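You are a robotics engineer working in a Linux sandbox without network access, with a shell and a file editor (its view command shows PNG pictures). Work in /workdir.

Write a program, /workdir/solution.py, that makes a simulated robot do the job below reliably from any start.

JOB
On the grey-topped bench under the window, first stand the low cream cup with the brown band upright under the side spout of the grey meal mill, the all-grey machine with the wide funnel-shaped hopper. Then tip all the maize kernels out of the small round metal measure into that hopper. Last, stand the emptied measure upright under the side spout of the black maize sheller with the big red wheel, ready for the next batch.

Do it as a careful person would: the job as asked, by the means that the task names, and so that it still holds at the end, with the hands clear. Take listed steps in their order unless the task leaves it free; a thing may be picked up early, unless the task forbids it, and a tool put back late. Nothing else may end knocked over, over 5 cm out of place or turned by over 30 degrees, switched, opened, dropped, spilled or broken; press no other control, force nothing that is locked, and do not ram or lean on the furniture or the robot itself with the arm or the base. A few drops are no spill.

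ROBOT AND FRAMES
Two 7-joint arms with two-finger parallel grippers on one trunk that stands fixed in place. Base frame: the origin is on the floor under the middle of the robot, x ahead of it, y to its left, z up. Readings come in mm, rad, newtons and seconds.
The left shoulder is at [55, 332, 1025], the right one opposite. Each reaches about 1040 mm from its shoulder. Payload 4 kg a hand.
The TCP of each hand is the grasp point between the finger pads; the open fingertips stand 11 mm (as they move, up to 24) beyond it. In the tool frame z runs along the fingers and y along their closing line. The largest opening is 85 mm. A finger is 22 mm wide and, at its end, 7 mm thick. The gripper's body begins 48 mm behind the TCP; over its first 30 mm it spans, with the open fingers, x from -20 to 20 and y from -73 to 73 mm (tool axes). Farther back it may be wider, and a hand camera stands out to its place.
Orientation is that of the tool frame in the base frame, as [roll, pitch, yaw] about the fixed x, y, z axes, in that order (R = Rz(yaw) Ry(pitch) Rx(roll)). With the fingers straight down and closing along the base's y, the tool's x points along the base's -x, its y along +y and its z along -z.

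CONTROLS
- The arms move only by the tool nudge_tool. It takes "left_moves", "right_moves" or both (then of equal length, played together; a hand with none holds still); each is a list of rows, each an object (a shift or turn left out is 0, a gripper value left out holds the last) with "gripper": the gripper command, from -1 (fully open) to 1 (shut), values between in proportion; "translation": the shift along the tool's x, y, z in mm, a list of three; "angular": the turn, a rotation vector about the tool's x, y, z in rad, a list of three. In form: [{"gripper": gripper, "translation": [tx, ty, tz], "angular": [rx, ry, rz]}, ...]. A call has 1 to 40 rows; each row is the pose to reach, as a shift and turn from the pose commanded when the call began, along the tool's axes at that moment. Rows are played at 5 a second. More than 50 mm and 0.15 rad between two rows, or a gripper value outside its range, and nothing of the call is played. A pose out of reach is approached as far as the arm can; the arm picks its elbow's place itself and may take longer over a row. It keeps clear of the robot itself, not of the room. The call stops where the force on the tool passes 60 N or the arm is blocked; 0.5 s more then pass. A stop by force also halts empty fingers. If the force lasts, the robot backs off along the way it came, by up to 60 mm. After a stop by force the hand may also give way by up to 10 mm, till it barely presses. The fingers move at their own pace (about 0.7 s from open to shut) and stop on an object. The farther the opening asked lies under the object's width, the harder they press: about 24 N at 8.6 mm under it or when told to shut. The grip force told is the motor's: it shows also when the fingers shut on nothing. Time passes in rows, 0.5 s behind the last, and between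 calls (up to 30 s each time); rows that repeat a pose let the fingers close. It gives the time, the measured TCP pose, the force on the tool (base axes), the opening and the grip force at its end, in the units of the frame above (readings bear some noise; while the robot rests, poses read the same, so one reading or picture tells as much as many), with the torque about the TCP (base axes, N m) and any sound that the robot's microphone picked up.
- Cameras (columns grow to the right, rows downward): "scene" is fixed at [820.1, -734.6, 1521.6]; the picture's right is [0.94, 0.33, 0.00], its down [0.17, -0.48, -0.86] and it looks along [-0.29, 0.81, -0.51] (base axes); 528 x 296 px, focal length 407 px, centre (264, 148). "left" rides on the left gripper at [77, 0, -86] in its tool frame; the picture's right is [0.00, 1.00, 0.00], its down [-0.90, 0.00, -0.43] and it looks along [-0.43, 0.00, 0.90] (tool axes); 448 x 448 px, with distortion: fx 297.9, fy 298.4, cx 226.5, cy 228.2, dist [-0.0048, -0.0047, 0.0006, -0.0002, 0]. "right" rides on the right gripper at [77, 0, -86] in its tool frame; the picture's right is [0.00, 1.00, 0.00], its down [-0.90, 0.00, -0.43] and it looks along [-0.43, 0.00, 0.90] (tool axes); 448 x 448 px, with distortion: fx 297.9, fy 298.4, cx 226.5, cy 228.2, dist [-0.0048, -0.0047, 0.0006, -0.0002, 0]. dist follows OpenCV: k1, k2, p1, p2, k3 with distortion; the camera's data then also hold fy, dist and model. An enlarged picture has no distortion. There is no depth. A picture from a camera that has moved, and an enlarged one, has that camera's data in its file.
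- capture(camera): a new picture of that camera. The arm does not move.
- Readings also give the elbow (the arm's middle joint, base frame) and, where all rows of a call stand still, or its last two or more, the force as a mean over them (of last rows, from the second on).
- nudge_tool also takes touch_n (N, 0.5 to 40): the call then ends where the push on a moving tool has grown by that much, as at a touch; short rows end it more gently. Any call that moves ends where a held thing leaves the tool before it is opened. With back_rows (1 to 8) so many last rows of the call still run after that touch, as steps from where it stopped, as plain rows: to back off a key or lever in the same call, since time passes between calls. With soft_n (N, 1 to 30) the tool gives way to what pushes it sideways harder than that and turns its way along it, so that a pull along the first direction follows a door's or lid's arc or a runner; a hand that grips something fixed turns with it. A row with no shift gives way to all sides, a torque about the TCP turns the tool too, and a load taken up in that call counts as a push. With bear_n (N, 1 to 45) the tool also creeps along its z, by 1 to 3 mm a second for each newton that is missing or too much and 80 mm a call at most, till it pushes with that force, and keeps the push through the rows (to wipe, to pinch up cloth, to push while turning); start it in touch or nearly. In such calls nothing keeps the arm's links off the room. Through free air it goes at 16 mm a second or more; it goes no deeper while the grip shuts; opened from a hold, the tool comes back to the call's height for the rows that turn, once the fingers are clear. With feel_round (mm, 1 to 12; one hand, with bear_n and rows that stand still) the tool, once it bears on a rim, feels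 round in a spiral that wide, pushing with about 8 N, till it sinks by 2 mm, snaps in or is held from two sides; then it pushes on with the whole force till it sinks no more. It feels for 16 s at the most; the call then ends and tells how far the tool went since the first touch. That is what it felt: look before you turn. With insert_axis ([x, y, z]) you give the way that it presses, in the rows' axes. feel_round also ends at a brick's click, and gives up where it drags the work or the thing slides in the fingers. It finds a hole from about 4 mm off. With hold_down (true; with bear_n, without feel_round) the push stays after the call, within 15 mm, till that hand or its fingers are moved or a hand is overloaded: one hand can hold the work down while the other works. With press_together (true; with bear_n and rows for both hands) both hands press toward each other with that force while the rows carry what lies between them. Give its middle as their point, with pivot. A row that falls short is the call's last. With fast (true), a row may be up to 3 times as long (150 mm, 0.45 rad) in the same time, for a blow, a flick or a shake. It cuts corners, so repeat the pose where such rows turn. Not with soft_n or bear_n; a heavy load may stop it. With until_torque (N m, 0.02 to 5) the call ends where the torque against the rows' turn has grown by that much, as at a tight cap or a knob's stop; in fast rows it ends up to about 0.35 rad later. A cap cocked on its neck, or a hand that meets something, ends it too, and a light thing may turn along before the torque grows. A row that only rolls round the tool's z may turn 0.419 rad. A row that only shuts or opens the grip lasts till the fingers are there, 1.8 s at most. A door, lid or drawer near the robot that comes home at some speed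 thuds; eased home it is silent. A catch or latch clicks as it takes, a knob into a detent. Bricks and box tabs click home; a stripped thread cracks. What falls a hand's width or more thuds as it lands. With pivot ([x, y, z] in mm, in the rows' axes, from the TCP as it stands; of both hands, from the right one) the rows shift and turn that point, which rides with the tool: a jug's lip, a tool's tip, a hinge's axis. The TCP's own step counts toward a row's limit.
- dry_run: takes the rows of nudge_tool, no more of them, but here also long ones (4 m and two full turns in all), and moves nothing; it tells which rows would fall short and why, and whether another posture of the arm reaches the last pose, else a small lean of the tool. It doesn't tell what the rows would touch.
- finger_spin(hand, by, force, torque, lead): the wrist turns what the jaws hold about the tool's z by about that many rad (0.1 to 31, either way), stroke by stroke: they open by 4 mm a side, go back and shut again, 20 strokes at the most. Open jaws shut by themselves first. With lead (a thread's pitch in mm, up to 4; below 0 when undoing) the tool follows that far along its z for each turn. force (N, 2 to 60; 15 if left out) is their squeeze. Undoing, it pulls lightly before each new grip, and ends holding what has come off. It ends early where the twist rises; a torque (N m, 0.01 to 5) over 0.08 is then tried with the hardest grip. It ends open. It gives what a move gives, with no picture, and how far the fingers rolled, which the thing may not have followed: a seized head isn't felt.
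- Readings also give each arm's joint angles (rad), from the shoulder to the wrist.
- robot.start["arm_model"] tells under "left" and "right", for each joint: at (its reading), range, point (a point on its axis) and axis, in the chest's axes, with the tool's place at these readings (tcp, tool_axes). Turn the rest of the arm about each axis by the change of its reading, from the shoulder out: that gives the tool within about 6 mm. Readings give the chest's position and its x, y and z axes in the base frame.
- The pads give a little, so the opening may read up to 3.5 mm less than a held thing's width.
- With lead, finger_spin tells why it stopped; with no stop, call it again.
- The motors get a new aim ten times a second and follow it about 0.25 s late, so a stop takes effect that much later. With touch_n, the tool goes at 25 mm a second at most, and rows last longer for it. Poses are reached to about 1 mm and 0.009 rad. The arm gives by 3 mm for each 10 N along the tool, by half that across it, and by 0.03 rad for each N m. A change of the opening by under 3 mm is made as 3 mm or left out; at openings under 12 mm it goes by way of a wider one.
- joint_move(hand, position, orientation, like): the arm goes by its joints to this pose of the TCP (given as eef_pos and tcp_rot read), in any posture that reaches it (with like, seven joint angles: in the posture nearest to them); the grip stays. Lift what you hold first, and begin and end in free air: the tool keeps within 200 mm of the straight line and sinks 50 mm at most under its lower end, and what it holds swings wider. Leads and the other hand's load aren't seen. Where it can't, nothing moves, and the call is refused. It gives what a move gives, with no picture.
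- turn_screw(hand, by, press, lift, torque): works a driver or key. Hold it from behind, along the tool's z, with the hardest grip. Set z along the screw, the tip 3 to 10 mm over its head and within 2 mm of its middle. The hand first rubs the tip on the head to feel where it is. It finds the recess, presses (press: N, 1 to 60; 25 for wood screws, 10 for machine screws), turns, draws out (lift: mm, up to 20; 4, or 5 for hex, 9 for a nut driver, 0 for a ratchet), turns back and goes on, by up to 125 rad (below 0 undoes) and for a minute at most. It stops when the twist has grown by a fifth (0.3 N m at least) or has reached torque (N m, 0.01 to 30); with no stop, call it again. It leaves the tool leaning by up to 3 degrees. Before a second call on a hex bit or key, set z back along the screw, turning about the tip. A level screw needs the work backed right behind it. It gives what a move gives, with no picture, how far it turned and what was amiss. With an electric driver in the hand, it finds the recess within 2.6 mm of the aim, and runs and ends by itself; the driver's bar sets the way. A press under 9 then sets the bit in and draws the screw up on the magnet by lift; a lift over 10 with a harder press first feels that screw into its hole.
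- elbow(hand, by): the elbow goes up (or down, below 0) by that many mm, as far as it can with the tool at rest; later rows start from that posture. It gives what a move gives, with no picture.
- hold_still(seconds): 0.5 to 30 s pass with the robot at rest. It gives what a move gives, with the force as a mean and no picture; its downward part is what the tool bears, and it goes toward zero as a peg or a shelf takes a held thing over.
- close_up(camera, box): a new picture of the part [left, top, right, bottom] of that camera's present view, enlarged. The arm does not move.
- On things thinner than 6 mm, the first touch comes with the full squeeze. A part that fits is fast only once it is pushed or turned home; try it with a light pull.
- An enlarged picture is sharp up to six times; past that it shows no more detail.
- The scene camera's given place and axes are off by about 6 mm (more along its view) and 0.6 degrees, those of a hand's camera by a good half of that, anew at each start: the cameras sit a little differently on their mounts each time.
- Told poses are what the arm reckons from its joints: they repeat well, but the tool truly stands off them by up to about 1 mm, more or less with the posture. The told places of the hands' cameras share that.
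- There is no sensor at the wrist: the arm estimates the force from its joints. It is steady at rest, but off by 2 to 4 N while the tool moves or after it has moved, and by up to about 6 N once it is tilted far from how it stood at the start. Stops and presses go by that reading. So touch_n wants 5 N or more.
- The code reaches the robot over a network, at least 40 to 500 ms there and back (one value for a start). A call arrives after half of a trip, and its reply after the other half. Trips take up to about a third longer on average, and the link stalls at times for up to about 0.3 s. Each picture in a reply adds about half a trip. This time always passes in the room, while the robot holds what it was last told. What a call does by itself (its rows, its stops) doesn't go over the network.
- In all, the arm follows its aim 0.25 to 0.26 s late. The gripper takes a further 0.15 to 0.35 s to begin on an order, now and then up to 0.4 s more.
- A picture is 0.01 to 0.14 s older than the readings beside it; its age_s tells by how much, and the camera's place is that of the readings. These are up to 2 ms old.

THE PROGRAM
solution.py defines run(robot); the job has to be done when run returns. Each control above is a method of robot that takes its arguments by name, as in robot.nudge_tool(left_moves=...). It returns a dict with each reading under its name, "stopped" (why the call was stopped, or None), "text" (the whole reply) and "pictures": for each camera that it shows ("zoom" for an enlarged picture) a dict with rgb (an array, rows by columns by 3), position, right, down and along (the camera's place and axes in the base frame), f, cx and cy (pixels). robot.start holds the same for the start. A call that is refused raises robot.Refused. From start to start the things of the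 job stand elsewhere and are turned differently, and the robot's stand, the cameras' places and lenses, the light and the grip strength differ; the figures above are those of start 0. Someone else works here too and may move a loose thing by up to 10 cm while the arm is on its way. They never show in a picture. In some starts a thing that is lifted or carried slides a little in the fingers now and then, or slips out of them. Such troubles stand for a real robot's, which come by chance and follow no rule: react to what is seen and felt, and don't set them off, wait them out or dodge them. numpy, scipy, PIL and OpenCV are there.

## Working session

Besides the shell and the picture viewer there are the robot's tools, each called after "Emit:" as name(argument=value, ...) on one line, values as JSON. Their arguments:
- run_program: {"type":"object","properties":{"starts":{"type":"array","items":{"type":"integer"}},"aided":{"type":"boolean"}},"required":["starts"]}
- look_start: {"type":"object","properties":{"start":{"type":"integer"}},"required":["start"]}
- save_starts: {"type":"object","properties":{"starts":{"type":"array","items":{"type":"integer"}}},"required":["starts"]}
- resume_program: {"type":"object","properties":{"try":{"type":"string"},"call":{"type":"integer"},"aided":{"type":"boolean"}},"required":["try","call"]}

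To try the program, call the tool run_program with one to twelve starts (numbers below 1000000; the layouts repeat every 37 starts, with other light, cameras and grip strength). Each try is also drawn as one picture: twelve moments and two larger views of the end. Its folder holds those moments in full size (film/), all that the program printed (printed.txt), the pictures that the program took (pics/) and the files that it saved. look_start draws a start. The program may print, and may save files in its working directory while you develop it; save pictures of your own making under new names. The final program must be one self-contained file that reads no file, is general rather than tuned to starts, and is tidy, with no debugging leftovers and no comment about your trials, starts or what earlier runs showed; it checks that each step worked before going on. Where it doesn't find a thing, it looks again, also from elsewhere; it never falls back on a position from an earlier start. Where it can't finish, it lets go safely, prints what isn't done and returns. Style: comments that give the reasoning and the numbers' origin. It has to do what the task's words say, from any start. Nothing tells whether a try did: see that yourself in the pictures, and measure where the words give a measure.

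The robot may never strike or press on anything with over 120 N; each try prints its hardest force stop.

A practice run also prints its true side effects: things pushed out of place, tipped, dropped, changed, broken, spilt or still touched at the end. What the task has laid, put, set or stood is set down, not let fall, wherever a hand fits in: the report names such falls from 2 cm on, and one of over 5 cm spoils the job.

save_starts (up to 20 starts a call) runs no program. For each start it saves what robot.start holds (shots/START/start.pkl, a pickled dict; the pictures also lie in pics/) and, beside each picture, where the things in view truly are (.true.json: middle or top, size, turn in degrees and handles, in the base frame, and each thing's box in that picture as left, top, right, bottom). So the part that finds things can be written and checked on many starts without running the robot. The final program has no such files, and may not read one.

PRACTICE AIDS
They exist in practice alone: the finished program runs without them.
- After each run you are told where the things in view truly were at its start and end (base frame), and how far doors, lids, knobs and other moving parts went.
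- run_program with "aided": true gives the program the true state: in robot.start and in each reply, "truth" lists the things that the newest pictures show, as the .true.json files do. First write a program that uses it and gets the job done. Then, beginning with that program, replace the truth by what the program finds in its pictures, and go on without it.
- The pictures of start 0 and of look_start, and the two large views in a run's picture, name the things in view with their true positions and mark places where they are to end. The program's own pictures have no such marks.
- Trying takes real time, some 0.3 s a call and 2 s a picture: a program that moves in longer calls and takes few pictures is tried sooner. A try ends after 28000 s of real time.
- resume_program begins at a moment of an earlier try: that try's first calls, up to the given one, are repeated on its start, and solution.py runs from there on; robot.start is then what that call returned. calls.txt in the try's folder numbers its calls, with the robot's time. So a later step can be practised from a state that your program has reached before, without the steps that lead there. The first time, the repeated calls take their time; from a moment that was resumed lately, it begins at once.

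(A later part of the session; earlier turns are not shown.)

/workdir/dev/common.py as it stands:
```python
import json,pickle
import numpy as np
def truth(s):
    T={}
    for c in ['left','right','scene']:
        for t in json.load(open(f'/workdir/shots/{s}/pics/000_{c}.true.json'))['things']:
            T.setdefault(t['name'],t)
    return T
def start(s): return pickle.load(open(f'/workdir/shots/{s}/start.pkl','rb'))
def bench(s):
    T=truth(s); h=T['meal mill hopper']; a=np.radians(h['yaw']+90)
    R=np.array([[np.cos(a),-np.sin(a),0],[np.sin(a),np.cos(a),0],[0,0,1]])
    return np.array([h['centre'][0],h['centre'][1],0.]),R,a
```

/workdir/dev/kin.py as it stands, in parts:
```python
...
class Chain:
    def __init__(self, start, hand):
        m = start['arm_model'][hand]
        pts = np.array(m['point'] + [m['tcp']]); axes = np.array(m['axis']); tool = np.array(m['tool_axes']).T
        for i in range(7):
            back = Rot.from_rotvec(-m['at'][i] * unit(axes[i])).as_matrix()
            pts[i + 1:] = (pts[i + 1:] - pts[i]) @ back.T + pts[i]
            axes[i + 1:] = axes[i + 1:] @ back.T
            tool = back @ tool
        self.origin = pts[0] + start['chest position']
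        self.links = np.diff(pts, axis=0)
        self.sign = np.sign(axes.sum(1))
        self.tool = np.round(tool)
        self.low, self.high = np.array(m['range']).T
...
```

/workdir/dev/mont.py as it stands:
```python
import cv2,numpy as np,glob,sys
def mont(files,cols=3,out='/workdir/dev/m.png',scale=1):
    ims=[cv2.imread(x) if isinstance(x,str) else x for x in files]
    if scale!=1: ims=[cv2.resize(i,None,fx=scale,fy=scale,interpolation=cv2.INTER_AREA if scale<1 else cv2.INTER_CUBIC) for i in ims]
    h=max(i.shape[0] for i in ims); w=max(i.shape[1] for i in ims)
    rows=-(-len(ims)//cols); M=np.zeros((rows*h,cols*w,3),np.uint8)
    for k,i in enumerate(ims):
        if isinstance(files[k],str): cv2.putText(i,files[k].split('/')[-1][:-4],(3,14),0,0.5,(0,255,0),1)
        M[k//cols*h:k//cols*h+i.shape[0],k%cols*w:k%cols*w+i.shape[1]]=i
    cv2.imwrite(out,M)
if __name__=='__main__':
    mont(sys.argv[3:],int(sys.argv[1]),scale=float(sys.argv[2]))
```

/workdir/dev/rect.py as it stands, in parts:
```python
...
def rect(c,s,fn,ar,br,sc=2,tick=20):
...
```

View /workdir/dev/m.png

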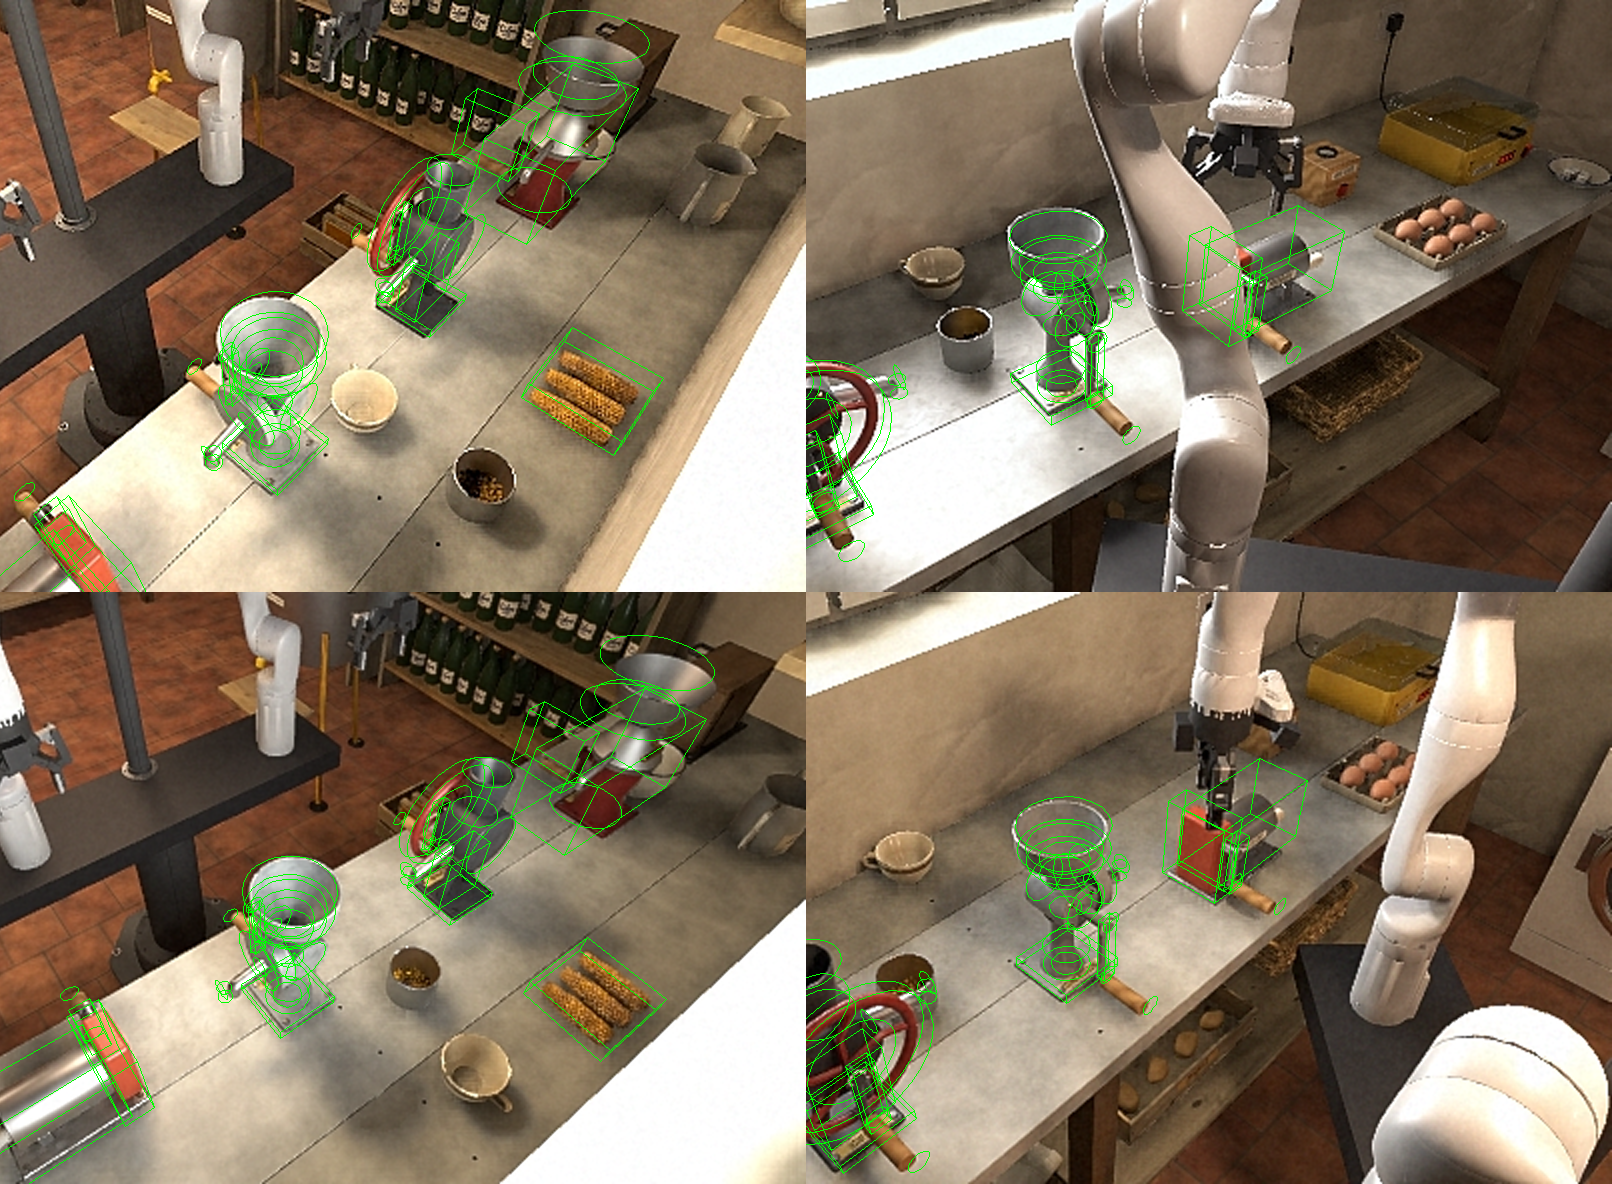

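```bash
cd /workdir/dev; python3 - <<'E'
from rect import *
import rect as RR
from mont import mont
RR.bench=lambda s:(np.zeros(3),np.eye(3),0)
mont([RR.rect(start(s)['pictures']['scene'],s,lambda A,B:(B,A,740),(550,-550),(250,-250),sc=.7,tick=50) for s in (2,25)],2)
E
mkdir -p src; cat > src/a_head.py <<'E'
"""Cup under the meal mill's spout, kernels into its hopper, measure under the sheller's spout."""
from dataclasses import dataclass

import cv2
import numpy as np
from scipy import ndimage, optimize
from scipy.spatial.transform import Rotation

# ------------------------------------------------------------------------------------------------
# The things of the job. Lengths in mm, angles in rad. Sizes were measured in rectified pictures.
# "Bench axes": origin on the floor under the hopper's axis, u toward the wall, v along the bench
# toward the sheller, z up. Where these axes lie is found anew in the pictures at every start.
# ------------------------------------------------------------------------------------------------
BENCH_TOP, BENCH_FRONT, WALL = 800.0, -180.0, 420.0
HOPPER_RIM_Z, HOPPER_RADIUS = 1071.0, 64.0
MILL_SPOUT, SHELLER_SPOUT = (0.0, -118.0), (0.0, 250.0)

# What is fixed to the bench, as boxes (half sizes) and cylinders along an axis (radius, half length).
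SOLIDS = [
    # meal mill: hopper in three steps, body, grinding disc, column, foot, plate, spout, crank
    ('z', (0, 0, 1052), (65, 20)), ('z', (0, 0, 1022), (54, 12)), ('z', (0, 0, 1000), (36, 14)),
    ('u', (0, 0, 950), (37, 43)), ('v', (0, -40, 950), (50, 16)), ('z', (0, 0, 860), (24, 60)),
    ('z', (0, 0, 820), (37, 20)), ('box', (0, 0, 804), (56, 56, 9)),
    ('v', (0, -88, 932), (16, 34)), ('z', (0, -117, 921), (11, 12)),
    ('u', (-65, 0, 950), (16, 26)), ('box', (-85, 0, 895), (7, 11, 58)), ('u', (-130, 0, 840), (15, 42)),
    # maize sheller: body, inlet, wheel, legs, plate, spout, crank
    ('u', (0, 390, 965), (58, 50)), ('z', (0, 390, 1050), (38, 42)), ('u', (-52, 390, 965), (104, 10)),
    ('box', (0, 390, 860), (20, 50, 60)), ('box', (0, 390, 804), (56, 56, 9)),
    ('v', (0, 293, 950), (17, 45)), ('z', (0, 252, 936), (11, 12)),
    ('box', (-68, 390, 920), (8, 14, 60)), ('u', (-113, 390, 875), (15, 42)),
    # the third machine, beyond the sheller: bowl, body, spouts, crank
    ('z', (10, 820, 1090), (100, 50)), ('z', (10, 820, 930), (80, 130)), ('box', (10, 830, 890), (70, 180, 90)),
    ('box', (-110, 820, 880), (70, 30, 70)),
    # sausage filler: gear case, barrel, crank; last, the maize cobs by the wall
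    ('box', (-20, -300, 875), (58, 24, 77)), ('box', (-20, -420, 862), (52, 110, 62)),
    ('box', (-88, -300, 880), (12, 16, 52)), ('u', (-143, -300, 845), (15, 44)),
    ('box', (310, 402, 818), (76, 76, 19)),
]


@dataclass(frozen=True)
class Vessel:
    name: str
    radius: float       # of the rim, mid-wall
    height: float
    foot: float         # radius of the base
    flare: float        # outward lean of the wall under the rim
    spout: tuple        # where it is to stand, in bench axes


CUP = Vessel('cup', 46.0, 59.0, 24.0, 0.17, MILL_SPOUT)
MEASURE = Vessel('measure', 39.0, 70.0, 40.0, 0.0, SHELLER_SPOUT)
UP = np.array([0.0, 0.0, 1.0])


def unit(v):
    return v / np.linalg.norm(v, axis=-1, keepdims=True)


def turn(axis, angle):
    """Rotation matrices about axis 0, 1 or 2 for an array of angles."""
    angle = np.asarray(angle, float)
    i, j = (axis + 1) % 3, (axis + 2) % 3
    R = np.zeros(angle.shape + (3, 3))
    R[..., axis, axis] = 1
    R[..., i, i] = R[..., j, j] = np.cos(angle)
    R[..., j, i] = np.sin(angle)
    R[..., i, j] = -R[..., j, i]
    return R


def apply(R, v):
    return np.einsum('...ij,...j->...i', R, v)


def inverse(R):
    return np.swapaxes(R, -1, -2)


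def heading(angle):
    return np.stack([np.cos(angle), np.sin(angle), np.zeros_like(angle)], -1)


def wrap(angle):
    return (angle + np.pi) % (2 * np.pi) - np.pi


def around(count):
    return np.arange(count) * 2 * np.pi / count


@dataclass(frozen=True)
class Bench:
    """Where the bench axes lie in the base frame."""
    x: float
    y: float
    yaw: float

    def to_base(self, points):
        return np.asarray(points, float) @ turn(2, self.yaw).T + (self.x, self.y, 0)

    def from_base(self, points):
        return (np.asarray(points, float) - (self.x, self.y, 0)) @ turn(2, self.yaw)


@dataclass
class Placed:
    """A vessel standing on the bench: the middle of its base, and where its handle points."""
    vessel: Vessel
    foot: np.ndarray
    handle: float = None

E
cat > src/c_kin.py <<'E'

# ------------------------------------------------------------------------------------------------
# Arm model and clearance
# ------------------------------------------------------------------------------------------------
class Chain:
    """Kinematics of one arm, for many postures at once."""

    def __init__(self, start, hand):
        model = start['arm_model'][hand]
        points, axes = np.array(model['point'] + [model['tcp']]), np.array(model['axis'])
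        tool = np.array(model['tool_axes']).T
        # Turned back to all-zero readings the arm stands straight up; its axes are then z, y, z, ...
        for i in range(7):
            back = Rotation.from_rotvec(-model['at'][i] * unit(axes[i])).as_matrix()
            points[i + 1:] = (points[i + 1:] - points[i]) @ back.T + points[i]
            axes[i + 1:] = axes[i + 1:] @ back.T
            tool = back @ tool
        self.origin = points[0] + start['chest position']
        self.links = np.diff(points, axis=0)
        self.sign = np.sign(axes.sum(1))
        self.tool = np.round(tool)
        self.low, self.high = np.array(model['range']).T
        self.shoulder = self.origin + UP * self.links[0, 2]

    def frames(self, q):
        """Places (n, 8, 3) and axes (n, 8, 3, 3) of the seven joints and the tool."""
        q = np.atleast_2d(q) * self.sign
        P, F = np.empty((len(q), 8, 3)), np.empty((len(q), 8, 3, 3))
        P[:, 0], R = self.origin, np.eye(3)
        for i in range(7):
            F[:, i] = R = R @ turn(1 if i % 2 else 2, q[:, i])
            P[:, i + 1] = P[:, i] + R @ self.links[i]
        F[:, 7] = R @ self.tool
        return P, F

    def pose(self, q):
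        P, F = self.frames(q)
        return (P[0, 7], F[0, 7]) if np.ndim(q) == 1 else (P[:, 7], F[:, 7])

    def axes(self, F):
        return np.stack([F[:, i, :, 1 if i % 2 else 2] * self.sign[i] for i in range(7)], 1)

    def slack(self, q):
        """Angle left to the nearest joint's end."""
        return np.minimum(q - self.low, self.high - q).min(-1)

    def solve(self, q, pos, rot, rounds=5):
        """The postures next to q that have these tool poses (Newton), and whether they got there."""
        q = np.atleast_2d(q).copy()
        for last in [False] * rounds + [True]:
            P, F = self.frames(q)
            twist = np.cross(F[:, 7], rot, axis=-2).sum(-1) / 2
            # 300 mm, the hand's length, weighs a shift against a turn.
            error = np.concatenate([(pos - P[:, 7]) / 300, twist], 1)
            if last:
                return q, (np.abs(error).max(1) < 0.003) & ((F[:, 7] * rot).sum((1, 2)) > 2.9)
            axes = self.axes(F)
            J = np.concatenate([np.cross(axes, P[:, 7:] - P[:, :7]) / 300, axes], 2)
            step = apply(J, np.linalg.solve(inverse(J) @ J + 1e-4 * np.eye(6), error[..., None])[..., 0])
            q += step / np.maximum(1, np.abs(step).max(1, keepdims=True) / 0.4)

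    def level(self, q, up):
        """The postures next to q in which the tool's vector `up` points straight up."""
        q = np.atleast_2d(q).copy()
        for _ in range(5):
            F = self.frames(q)[1]
            now = F[:, 7] @ up
            J = np.cross(self.axes(F), now[:, None])
            step = apply(J, np.linalg.solve(inverse(J) @ J + 1e-3 * np.eye(3), (UP - now)[..., None])[..., 0])
            q += step / np.maximum(1, np.abs(step).max(1, keepdims=True) / 0.5)
        return q

    def postures(self, pos, rot, swivels=np.radians([-100, -75, -50, -25, 0, 25, 50, 75, 100])):
        """Postures for the tool poses, with the elbow swung by each swivel from straight up.

        Returns them with the index of their pose. The closed form leaves out the links' small
        side offsets; solve() puts them back in.
        """
        upper, fore, hand = self.links[1:, 2].reshape(3, 2).sum(1)
        reach = pos - rot[:, :, 2] * hand - self.shoulder
        span = np.linalg.norm(reach, axis=1)
        usable = np.flatnonzero((span < upper + fore - 3) & (span > 250))
        index, swivel, shoulder, wrist = (a.ravel() for a in np.meshgrid(usable, swivels, (1, -1), (1, -1)))
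        reach, span = reach[index], span[index, None]
        side = unit(np.cross(reach, UP))
        along = (upper ** 2 - fore ** 2 + span ** 2) / (2 * span)
        out = np.cos(swivel)[:, None] * np.cross(side, unit(reach)) + np.sin(swivel)[:, None] * side
        elbow = along * unit(reach) + np.sqrt(upper ** 2 - along ** 2) * out

        def aim(v, branch):
            return np.arctan2(branch * v[:, 1], branch * v[:, 0]), branch * np.arccos(np.clip(v[:, 2], -1, 1))

        q1, q2 = aim(elbow / upper, shoulder)
        R = turn(2, q1) @ turn(1, q2)
        q3, q4 = aim(apply(inverse(R), (reach - elbow) / fore), 1)
        M = inverse(R @ turn(2, q3) @ turn(1, q4)) @ rot[index] @ self.tool.T
        q5, q6 = aim(M[:, :, 2], wrist)
        q7 = np.arctan2(wrist * M[:, 2, 1], -wrist * M[:, 2, 0])
        q = np.stack([q1, q2, q3, q4, q5, q6, q7], 1) * self.sign
        keep = self.slack(q) > 0
        q, reached = self.solve(q[keep], pos[index[keep]], rot[index[keep]], 3)
        good = reached & (self.slack(q) > JOINT_SLACK)
        return q[good], index[keep][good]


JOINT_SLACK = 0.08      # kept from the joints' ends: a joint move lands within 0.03 rad of its posture
OPENING = 34.0          # the fingers pass a wall with 15 mm to spare on each side

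# Balls that cover the arm: (frame, x, y, z, radius). Frames 1 to 4 ride on the links, 7 is the tool.
ARM_BALLS = np.array(
    [(1, 0, 0, 0, 72), (1, 0, 0, 70, 66), (1, 0, 0, 140, 58), (1, 0, 0, 210, 56), (2, 0, 0, 70, 58),
     (2, 0, 0, 140, 68), (2, 0, 0, 210, 76), (3, 0, 0, 70, 64), (3, 0, 0, 140, 54), (3, 0, 0, 200, 50),
     (4, 0, 0, 50, 54), (4, 0, 0, 106, 62), (7, 0, 0, -265, 52)]
    + [(7, 0, 0, z, 42) for z in (-225, -190, -155, -122)]
    + [(7, 0, 0, -80, 28), (7, -42, 0, -108, 28), (7, 82, 0, -105, 24), (7, 55, 0, -115, 18)]
    + [(7, 58, y, -160, 28) for y in (-30, 0, 30)]
    + [(7, 0, side * y, z, r) for side in (-1, 1)
       for y, z, r in ((30, -85, 22), (52, -75, 21), (38, -48, 21), (27, -22, 18), (20, -2, 12), (20, 13, 12))],
    float)
LINK_BALLS = 17         # so many of them cover the arm down to the gripper's base


def solid_distance(points, kind, middle, size):
    offset = np.abs(points - np.float32(middle))
    if kind == 'box':
        beyond = offset - np.float32(size)
    else:
        axis = 'uvz'.index(kind)
        radial = np.hypot(offset[..., axis - 1], offset[..., axis - 2])
        beyond = np.stack([radial - size[0], offset[..., axis] - size[1]], -1)
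    return np.sqrt((np.maximum(beyond, 0) ** 2).sum(-1)) + np.minimum(beyond.max(-1), 0)


class Fixtures:
    """Distance to the machines and the wall, looked up in a 10 mm grid in bench axes."""
    CORNER, STEP, SHAPE = np.array([-330, -680, 780]), 10, (77, 180, 52)

    def __init__(self):
        points = np.float32(np.stack(np.indices(self.SHAPE), -1) * self.STEP + self.CORNER)
        self.grid = WALL - points[..., 0]
        for solid in SOLIDS:
            self.grid = np.minimum(self.grid, solid_distance(points, *solid))

    def distance(self, points):
        cells = (points.reshape(-1, 3) - self.CORNER) / self.STEP
        return ndimage.map_coordinates(self.grid, cells.T, order=1, mode='nearest').reshape(points.shape[:-1])


def vessel_balls(vessel, handle=None):
    """Balls (x, y, z, radius) that cover a vessel standing at the origin."""
    ring = heading(around(8))
    balls = [np.c_[ring * (r - 12) + UP * z, np.full(8, 15)]
             for r, z in ((vessel.radius, vessel.height - 13), (vessel.foot, 15))]
    if vessel is CUP:
        # The handle reaches 78 mm from the axis; while its side isn't known, it may be anywhere.
        sides = around(12) if handle is None else np.array([handle])
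        balls.append(np.c_[heading(sides) * 62 + UP * 36, np.full(len(sides), 19)])
    return np.concatenate(balls)


@dataclass
class Hold:
    """How a vessel sits in the hand: the middle of its base and its axes, in tool axes."""
    vessel: Vessel
    foot: np.ndarray
    axes: np.ndarray
    handle: float = None

    def tool_pose(self, foot, axes):
        """The tool's poses that give the vessel these poses."""
        rot = axes @ self.axes.T
        return foot - rot @ self.foot, rot

    def balls(self):
        balls = vessel_balls(self.vessel, self.handle)
        return np.c_[balls[:, :3] @ self.axes.T + self.foot, balls[:, 3]]


class Space:
    """What one arm has to keep clear of at the moment."""

    def __init__(self, chain, fixtures, bench, loose, other_arm, hold=None):
        self.chain, self.fixtures, self.bench, self.hold = chain, fixtures, bench, hold
        self.loose, self.other_arm = loose, other_arm
        self.balls = ARM_BALLS
        if hold is not None:
            carried = hold.balls()
            self.balls = np.r_[ARM_BALLS, np.c_[np.full(len(carried), 7), carried]]

    def gap(self, q, standing=False):
        """The least clearance of each posture. With `standing`, the held vessel may be on the bench."""
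        P, F = self.chain.frames(q)
        frame, radius = self.balls[:, 0].astype(int), self.balls[:, 4]
        points = np.empty((len(P), len(frame), 3))
        for k in set(frame):
            points[:, frame == k] = P[:, k, None] + self.balls[frame == k, 1:4] @ inverse(F[:, k])
        local = self.bench.from_base(points)
        top = np.hypot(np.maximum(BENCH_FRONT - local[..., 0], 0), np.maximum(local[..., 2] - BENCH_TOP, 0))
        if standing:
            top[:, len(ARM_BALLS):] = np.inf
        gaps = np.minimum(top, self.fixtures.distance(local))
        for thing in self.loose:
            vessel = thing.vessel
            middle = thing.foot + UP * vessel.height / 2
            gaps = np.minimum(gaps, solid_distance(points, 'z', middle, (vessel.radius + 3, vessel.height / 2)))
            if vessel is CUP:
                known = thing.handle is not None
                middle = thing.foot + UP * 36 + (heading(thing.handle) * 62 if known else 0)
                gaps = np.minimum(gaps, solid_distance(points, 'z', middle, (17 if known else 78, 20)))
        # The robot itself: the plate that bears the arms, the post on it, both arms' feet, the other arm.
        moving = points[:, 3:]
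        own = np.minimum(solid_distance(moving, 'box', (15, 0, 700), (135, 450, 45)),
                         solid_distance(moving, 'z', (-10, 0, 1400), (45, 700)))
        own = np.minimum(own, solid_distance(np.abs(moving), 'z', (60, 330, 900), (65, 190)))
        squares = ((moving ** 2).sum(-1)[..., None] + (self.other_arm[:, :3] ** 2).sum(-1)
                   - 2 * moving @ self.other_arm[:, :3].T)
        own = np.minimum(own, (np.sqrt(np.maximum(squares, 0)) - self.other_arm[:, 3]).min(-1))
        upper_arm = np.linalg.norm(points[:, 12:] - points[:, 2, None], axis=-1) - 90
        own[:, 9:] = np.minimum(own[:, 9:], upper_arm)
        gaps[:, 3:] = np.minimum(gaps[:, 3:], own)
        return (gaps - radius).min(1)


def parked_balls(chain, q):
    """A few generous balls (x, y, z, radius) over an arm at rest, its hand and camera included."""
    P, F = chain.frames(q)
    links = [(*(P[0, int(k)] + F[0, int(k)] @ (x, y, z)), r + 10) for k, x, y, z, r in ARM_BALLS[:13]]
    hand = [(*(P[0, 7] + F[0, 7] @ (x, 0, z)), r) for x, z, r in ((15, -180, 95), (20, -100, 100), (0, -30, 85))]
    return np.array(links + hand)


def pinch(vessel, lean, side):
    """The hold with one finger inside the rim and one outside.

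    Both vessels are too wide to be taken across. The fingers point along the vessel's x, `lean` away
    from straight down with the camera on top, and close across the wall on its +y or -y `side`.
    """
    rot = turn(0, -side * vessel.flare) @ turn(1, -lean) @ np.diag([1.0, -1, -1])
    # The shut fingertip is 24 mm beyond the TCP and 22 mm wide. Its lower corner goes 24 mm under the
    # rim, which gives the pads a long lever against the vessel's weight; less with a flat hand, whose
    # pads would otherwise span too much of the curved wall. What they span is centred on the pinch.
    depth = np.interp(lean, np.radians([45, 65]), [24, 17])
    corner = np.array([-11.0, 0, 24])
    behind, ahead = depth * np.tan(lean), 22 * np.cos(lean)
    on_wall = turn(0, -side * vessel.flare) @ ((behind - ahead) / 2, 0, -depth)
    pos = on_wall + (0, side * (vessel.radius - 2), vessel.height) - rot @ corner
    return Hold(vessel, -rot.T @ pos, rot.T)

E
cat > study.py <<'E'
import sys,time
from common import *
exec(open('src/a_head.py').read()+open('src/c_kin.py').read())
def world(s):
    T=truth(s);o,R,a=bench(s);st=start(s)
    c=T['cider cup'];h=np.radians(c['yaw'])
    cup=Placed(CUP,np.array(c['centre'][:2]+[800])-15*heading(h),h)
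    m=Placed(MEASURE,np.array(T['maize measure']['centre'][:2]+[800]))
    return st,Bench(o[0],o[1],a),cup,m
if __name__=='__main__':
  t=time.time();fx=Fixtures();print(time.time()-t)
  for s in range(37):
    st,B,cup,m=world(s);ch={h:Chain(st,h) for h in('left','right')}
    for thing,loose in((cup,[m]),(m,[Placed(CUP,B.to_base((0,-118,800)),B.yaw-1.5)])):
        line=f'{s:2d} {thing.vessel.name[:3]}'
        for h,o in(('left','right'),('right','left')):
            oth=parked_balls(ch[o],np.array(st[o+'_joint angles'])); line+=' | '+h[0]
            for lean in (30,45,55,65):
                best=(-99,0,0)
                for side in(1,-1):
                    H=pinch(thing.vessel,np.radians(lean),side); H.handle=np.pi/2*side*0+np.pi*0; r=[]
                    for foot,hold in((thing.foot,None),(B.to_base((*thing.vessel.spout,800)),None)):
                        p,R=H.tool_pose(foot,turn(2,around(36)))
                        q,i=ch[h].postures(p,R); q=q[q[:,3]>0.3]
                        r.append(Space(ch[h],fx,B,loose,oth,hold).gap(q).max() if len(q) else -99)
                    best=max(best,(min(r),*r))
                line+=f' {best[0]:3.0f}' if best[0]>-99 else '   .'
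        print(line)
  print(time.time()-t)
E
python3 study.py
```

```text
1.541278600692749
 0 cup | l   2  11  18  21 | r   .   .   .   .
 0 mea | l   2   2  -2   3 | r   .   .   .   .
 1 cup | l   2  11  18  15 | r   .   . -59 -18
 1 mea | l   2  -2   0   7 | r   .   .   0   7
 2 cup | l  -3   5  14  21 | r   2  11  18  21
 2 mea | l   .  15  22  27 | r   .  14  22  27
 3 cup | l   .   .   .   . | r   2  12  18  21
 3 mea | l   .   .  21  22 | r   2  15  22  27
 4 cup | l   .   .   .   . | r   2  12  18  21
 4 mea | l   .  15  21  23 | r   2  15  22  27
 5 cup | l   .  11  17  14 | r   .   .   .   .
 5 mea | l   2  11  20  21 | r   .  11  20  21
 6 cup | l   .   .   .   . | r   2  12  18  21
 6 mea | l   .   .  21  27 | r   2  15  22  27
 7 cup | l   2  11  18  21 | r   . -20  18  21
 7 mea | l   2  15  22  12 | r   .   .   .   .
 8 cup | l   1  11  18  21 | r   .  11  18  21
 8 mea | l   .  15  22  27 | r   .   .   .   .
 9 cup | l   1  11  17  21 | r   2  11  18  21
 9 mea | l   .  15  22  27 | r   .   .   . -31
10 cup | l   .   .   1   6 | r   . -26  16  21
10 mea | l   2  15  22  27 | r   2  15  22  27
11 cup | l   .   .   .   . | r   2  12  18  21
11 mea | l   .   .   .   . | r   2  15  22  27
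12 cup | l   2  11  18  21 | r   . -22  18  21
12 mea | l   2  15  22  23 | r   .   .   .   .
13 cup | l   2  11  18  21 | r   .   .   .   .
13 mea | l   2  15  22  24 | r   .   .   .   .
14 cup | l   .   .   .   . | r   2  12  18  21
14 mea | l   .   .   .   . | r   2  15  22  27
15 cup | l   .   .   .   . | r   2  12  18  21
15 mea | l   .   .   .  27 | r   2  15  22  27
16 cup | l   2  11  18  21 | r   .  -5  18  21
16 mea | l   2  -3  -1   8 | r   .  -7  -1   8
17 cup | l  -3   5  14  21 | r   2  11  18  21
17 mea | l   .  15  22  27 | r   .   .  22  27
18 cup | l   .   .   .   . | r   2  12  18  21
18 mea | l   .   .  -0  27 | r   2  15  22  27
19 cup | l   .   .   .   . | r   2  12  18  21
19 mea | l   .   .  10  27 | r   2  15  22  27
20 cup | l   .   .   .  -6 | r   .   .   .  -7
20 mea | l   2  14  22  27 | r   2  14  22  27
21 cup | l   1  11  17  21 | r   2  11  18  21
21 mea | l   2  15  22  17 | r   .   .   . -16
22 cup | l   2  12  18  21 | r   .   .   .   .
22 mea | l   2  15  22  27 | r   .   .   .   .
23 cup | l   .   .   .   . | r   .   .  17  19
23 mea | l   2  14  22  27 | r   2  14  22  27
24 cup | l   .  11  17  20 | r   .   .   . -36
24 mea | l   2  14  22  21 | r   .  14  22  21
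25 cup | l   2  11  18  21 | r   .   .   .   .
25 mea | l   2  15  22  24 | r   .   .   .   .
26 cup | l   1  11  17  21 | r   2  11  18  21
26 mea | l   2  15  22  16 | r   .   .   5  16
27 cup | l   .   .   .   . | r   2  11  18  21
27 mea | l   .   .   .   . | r   2  15  22  27
28 cup | l   2  12  18  21 | r   .   .   .   .
28 mea | l   2  15  22  27 | r   .   .   .   .
29 cup | l   .   .   4  -1 | r   .   . -60  -1
29 mea | l   2  14  22  27 | r   2  14  22  27
30 cup | l   2  12  18  21 | r   .   .   .   .
30 mea | l   2  15  22  27 | r   .   .   .   .
31 cup | l   1  11  18  21 | r   2  11  18  21
31 mea | l   .  15  22  27 | r   .   .   .   .
32 cup | l   .  11  17  21 | r   .   .   .   .
32 mea | l   2  15  22  27 | r   2  15  22  27
33 cup | l   2  11  18  21 | r   .   .   .   .
33 mea | l   2  15  22  27 | r   .   .   .   .
34 cup | l   2  12  17  21 | r   .   .   .   .
34 mea | l   2  15  22  10 | r   .   .   .   .
35 cup | l   1  11  17  21 | r   2  11  18  21
35 mea | l   2  15  22  23 | r   .   .   .   .
36 cup | l   2  11  18  21 | r   .   .   .   .
36 mea | l   2  15  22  20 | r   .   .   .   .
27.09339737892151
```

View /workdir/dev/m.png

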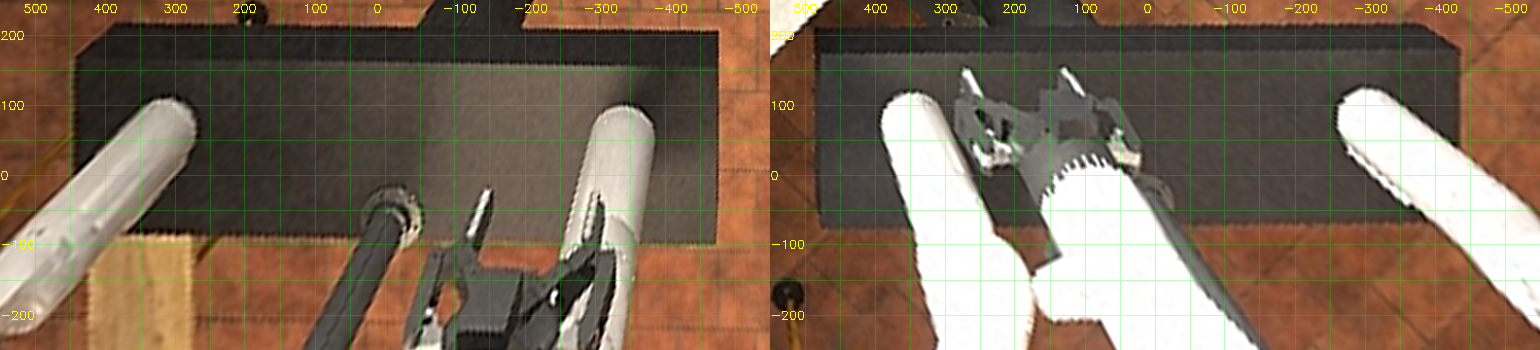

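```bash
cd /workdir/dev; sed -i "s/(15, 0, 700), (135, 450, 45)/(45, 0, 700), (128, 462, 42)/; s/(-10, 0, 1400), (45, 700)/(-45, 0, 1400), (35, 700)/" src/c_kin.py
cat > study2.py <<'E'
from study import *
fx=Fixtures()
def which(sp,q):
    keep=sp.balls; r=[]
    for k in range(len(keep)):
        b=keep.copy(); b[:,4]=-1000; b[k,4]=keep[k,4]; sp.balls=b; r.append(sp.gap(q)[0])
    sp.balls=keep; k=int(np.argmin(r)); return keep[k].astype(int).tolist()
for s,nm in((0,1),(1,1),(16,1),(34,1),(20,0),(29,0),(23,0),(5,0),(10,0)):
    st,B,cup,m=world(s);ch={h:Chain(st,h) for h in('left','right')}
    thing,loose=((cup,[m]),(m,[Placed(CUP,B.to_base((0,-118,800)),B.yaw-1.5)]))[nm]
    for h,o in(('left','right'),('right','left')):
        oth=parked_balls(ch[o],np.array(st[o+'_joint angles'])); sp=Space(ch[h],fx,B,loose,oth)
        for flip in (0,1):
          line=f'{s} {h[0]} f{flip}'
          for lean in (0,20,40,50,60,70,78):
            best=(-99,)
            for side in(1,-1):
                H=pinch(thing.vessel,np.radians(lean),side)
                p,R=H.tool_pose(thing.foot,turn(2,around(72))); R=R@turn(2,np.pi*flip)
                q,i=ch[h].postures(p,R); i=i[q[:,3]>0.25]; q=q[q[:,3]>0.25]
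                if len(q):
                    g=sp.gap(q);k=g.argmax(); 
                    if g[k]>best[0]: best=(g[k],side,int(np.degrees(wrap(around(72)[i[k]]-B.yaw))),q[k])
            if best[0]>-99: line+=f' |{lean}: {best[0]:.0f} s{best[1]} a{best[2]}'+(f' {which(sp,best[3])}' if lean in(50,60) else '')
          print(line)
E
python3 study2.py
```

```text
0 l f0 |0: 29 s1 a-124 |20: 36 s-1 a90 |40: 11 s1 a109 |50: -1 s-1 a29 [7, 0, -52, -75, 21] |60: -1 s-1 a40 [4, 0, 0, 106, 62] |70: 9 s-1 a35 |78: 11 s-1 a35
0 l f1 |0: 29 s1 a-124 |20: 36 s-1 a90 |40: 11 s1 a109 |50: -1 s-1 a29 [7, 0, 52, -75, 21] |60: -1 s-1 a40 [4, 0, 0, 106, 62] |70: 6 s-1 a35 |78: -14 s-1 a40
0 r f0
0 r f1
1 l f0 |0: 34 s1 a-165 |20: 37 s-1 a95 |40: 3 s-1 a35 |50: -0 s-1 a35 [4, 0, 0, 106, 62] |60: 8 s-1 a35 [7, 0, -52, -75, 21] |70: 12 s-1 a29 |78: 22 s-1 a29
1 l f1 |0: 34 s-1 a15 |20: 37 s-1 a95 |40: 3 s-1 a35 |50: -0 s-1 a35 [4, 0, 0, 106, 62] |60: 8 s-1 a35 [7, 0, 52, -75, 21] |70: 6 s-1 a29 |78: -14 s1 a45
1 r f0 |60: 8 s-1 a35 [7, 0, -52, -75, 21] |70: 12 s-1 a29 |78: 22 s-1 a29
1 r f1 |60: 8 s-1 a35 [7, 0, 52, -75, 21] |70: 6 s-1 a20 |78: -14 s-1 a29
16 l f0 |0: 19 s1 a-170 |20: 20 s-1 a99 |40: -7 s1 a65 |50: -5 s-1 a40 [7, 0, -52, -75, 21] |60: 3 s-1 a40 [7, 0, -52, -75, 21] |70: 10 s-1 a35 |78: 19 s-1 a29
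16 l f1 |0: 19 s-1 a9 |20: 20 s-1 a99 |40: -7 s1 a65 |50: -5 s-1 a40 [7, 0, 52, -75, 21] |60: 3 s-1 a40 [7, 0, 52, -75, 21] |70: 6 s-1 a35 |78: -14 s1 a40
16 r f0 |40: -7 s1 a65 |50: -5 s-1 a40 [7, 0, -52, -75, 21] |60: 3 s-1 a40 [7, 0, -52, -75, 21] |70: 10 s-1 a35 |78: 19 s-1 a29
16 r f1 |40: -7 s1 a65 |50: -5 s-1 a40 [7, 0, 52, -75, 21] |60: 3 s-1 a40 [7, 0, 52, -75, 21] |70: 6 s-1 a24 |78: -14 s1 a24
34 l f0 |0: 45 s1 a99 |20: 48 s1 a109 |40: 49 s1 a0 |50: 51 s1 a-4 [7, 0, 20, 13, 12] |60: 53 s1 a80 [3, 0, 0, 140, 54] |70: 41 s1 a80 |78: 22 s1 a85
34 l f1 |0: 45 s-1 a-80 |20: 48 s-1 a-114 |40: 49 s1 a0 |50: 51 s1 a-4 [7, 0, -20, 13, 12] |60: 30 s1 a85 [7, 82, 0, -105, 24] |70: 6 s1 a90 |78: -14 s1 a90
34 r f0
34 r f1
20 l f0 |70: -3 s1 a0
20 l f1 |70: -4 s1 a0
20 r f0 |60: -29 s-1 a-9 [3, 0, 0, 200, 50] |70: 13 s1 a9 |78: -10 s1 a15
20 r f1 |60: -29 s-1 a-9 [3, 0, 0, 200, 50] |70: -4 s-1 a-9 |78: -24 s1 a15
29 l f0 |50: 12 s1 a-9 [7, -42, 0, -108, 28] |60: -1 s-1 a-14 [7, -42, 0, -108, 28] |70: 8 s-1 a-9 |78: -0 s-1 a-4
29 l f1 |50: -4 s1 a-14 [7, 82, 0, -105, 24] |60: -9 s1 a-14 [4, 0, 0, 50, 54] |70: -32 s-1 a0 |78: -31 s-1 a-4
29 r f0 |60: -17 s-1 a-9 [4, 0, 0, 106, 62] |70: 8 s-1 a-9 |78: -0 s-1 a-4
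29 r f1 |60: -17 s-1 a-9 [4, 0, 0, 106, 62] |70: -31 s-1 a0 |78: -24 s-1 a0
23 l f0 |70: -32 s-1 a-29
23 l f1 |70: -37 s-1 a-29
23 r f0 |50: -12 s1 a20 [4, 0, 0, 50, 54] |60: 21 s-1 a-19 [7, -42, 0, -108, 28] |70: 22 s-1 a-14 |78: 11 s-1 a-9
23 r f1 |50: -12 s1 a20 [4, 0, 0, 50, 54] |60: -1 s-1 a-14 [7, 58, 30, -160, 28] |70: -7 s-1 a-4 |78: -24 s-1 a-4
5 l f0 |50: 21 s-1 a-9 [4, 0, 0, 106, 62] |60: 16 s-1 a-4 [4, 0, 0, 106, 62] |70: 22 s-1 a0 |78: 11 s-1 a0
5 l f1 |50: 3 s-1 a-9 [7, 82, 0, -105, 24] |60: -2 s-1 a-4 [7, 58, 30, -160, 28] |70: -4 s-1 a4 |78: -24 s-1 a0
5 r f0
5 r f1
10 l f0 |50: 12 s1 a-9 [3, 0, 0, 140, 54] |60: 8 s1 a-14 [3, 0, 0, 200, 50] |70: 11 s-1 a-14 |78: 1 s-1 a-9
10 l f1 |50: -8 s-1 a-49 [7, 82, 0, -105, 24] |60: -7 s1 a-14 [7, 58, 0, -160, 28] |70: -29 s-1 a-9 |78: -24 s-1 a-9
10 r f0 |40: -28 s-1 a-4 |50: 3 s1 a9 [4, 0, 0, 50, 54] |60: 31 s1 a65 [3, 0, 0, 200, 50] |70: 13 s1 a59 |78: 1 s-1 a-9
10 r f1 |40: -28 s-1 a-4 |50: -3 s-1 a24 [4, 0, 0, 50, 54] |60: 19 s1 a65 [7, 82, 0, -105, 24] |70: -4 s1 a65 |78: -24 s-1 a40
```

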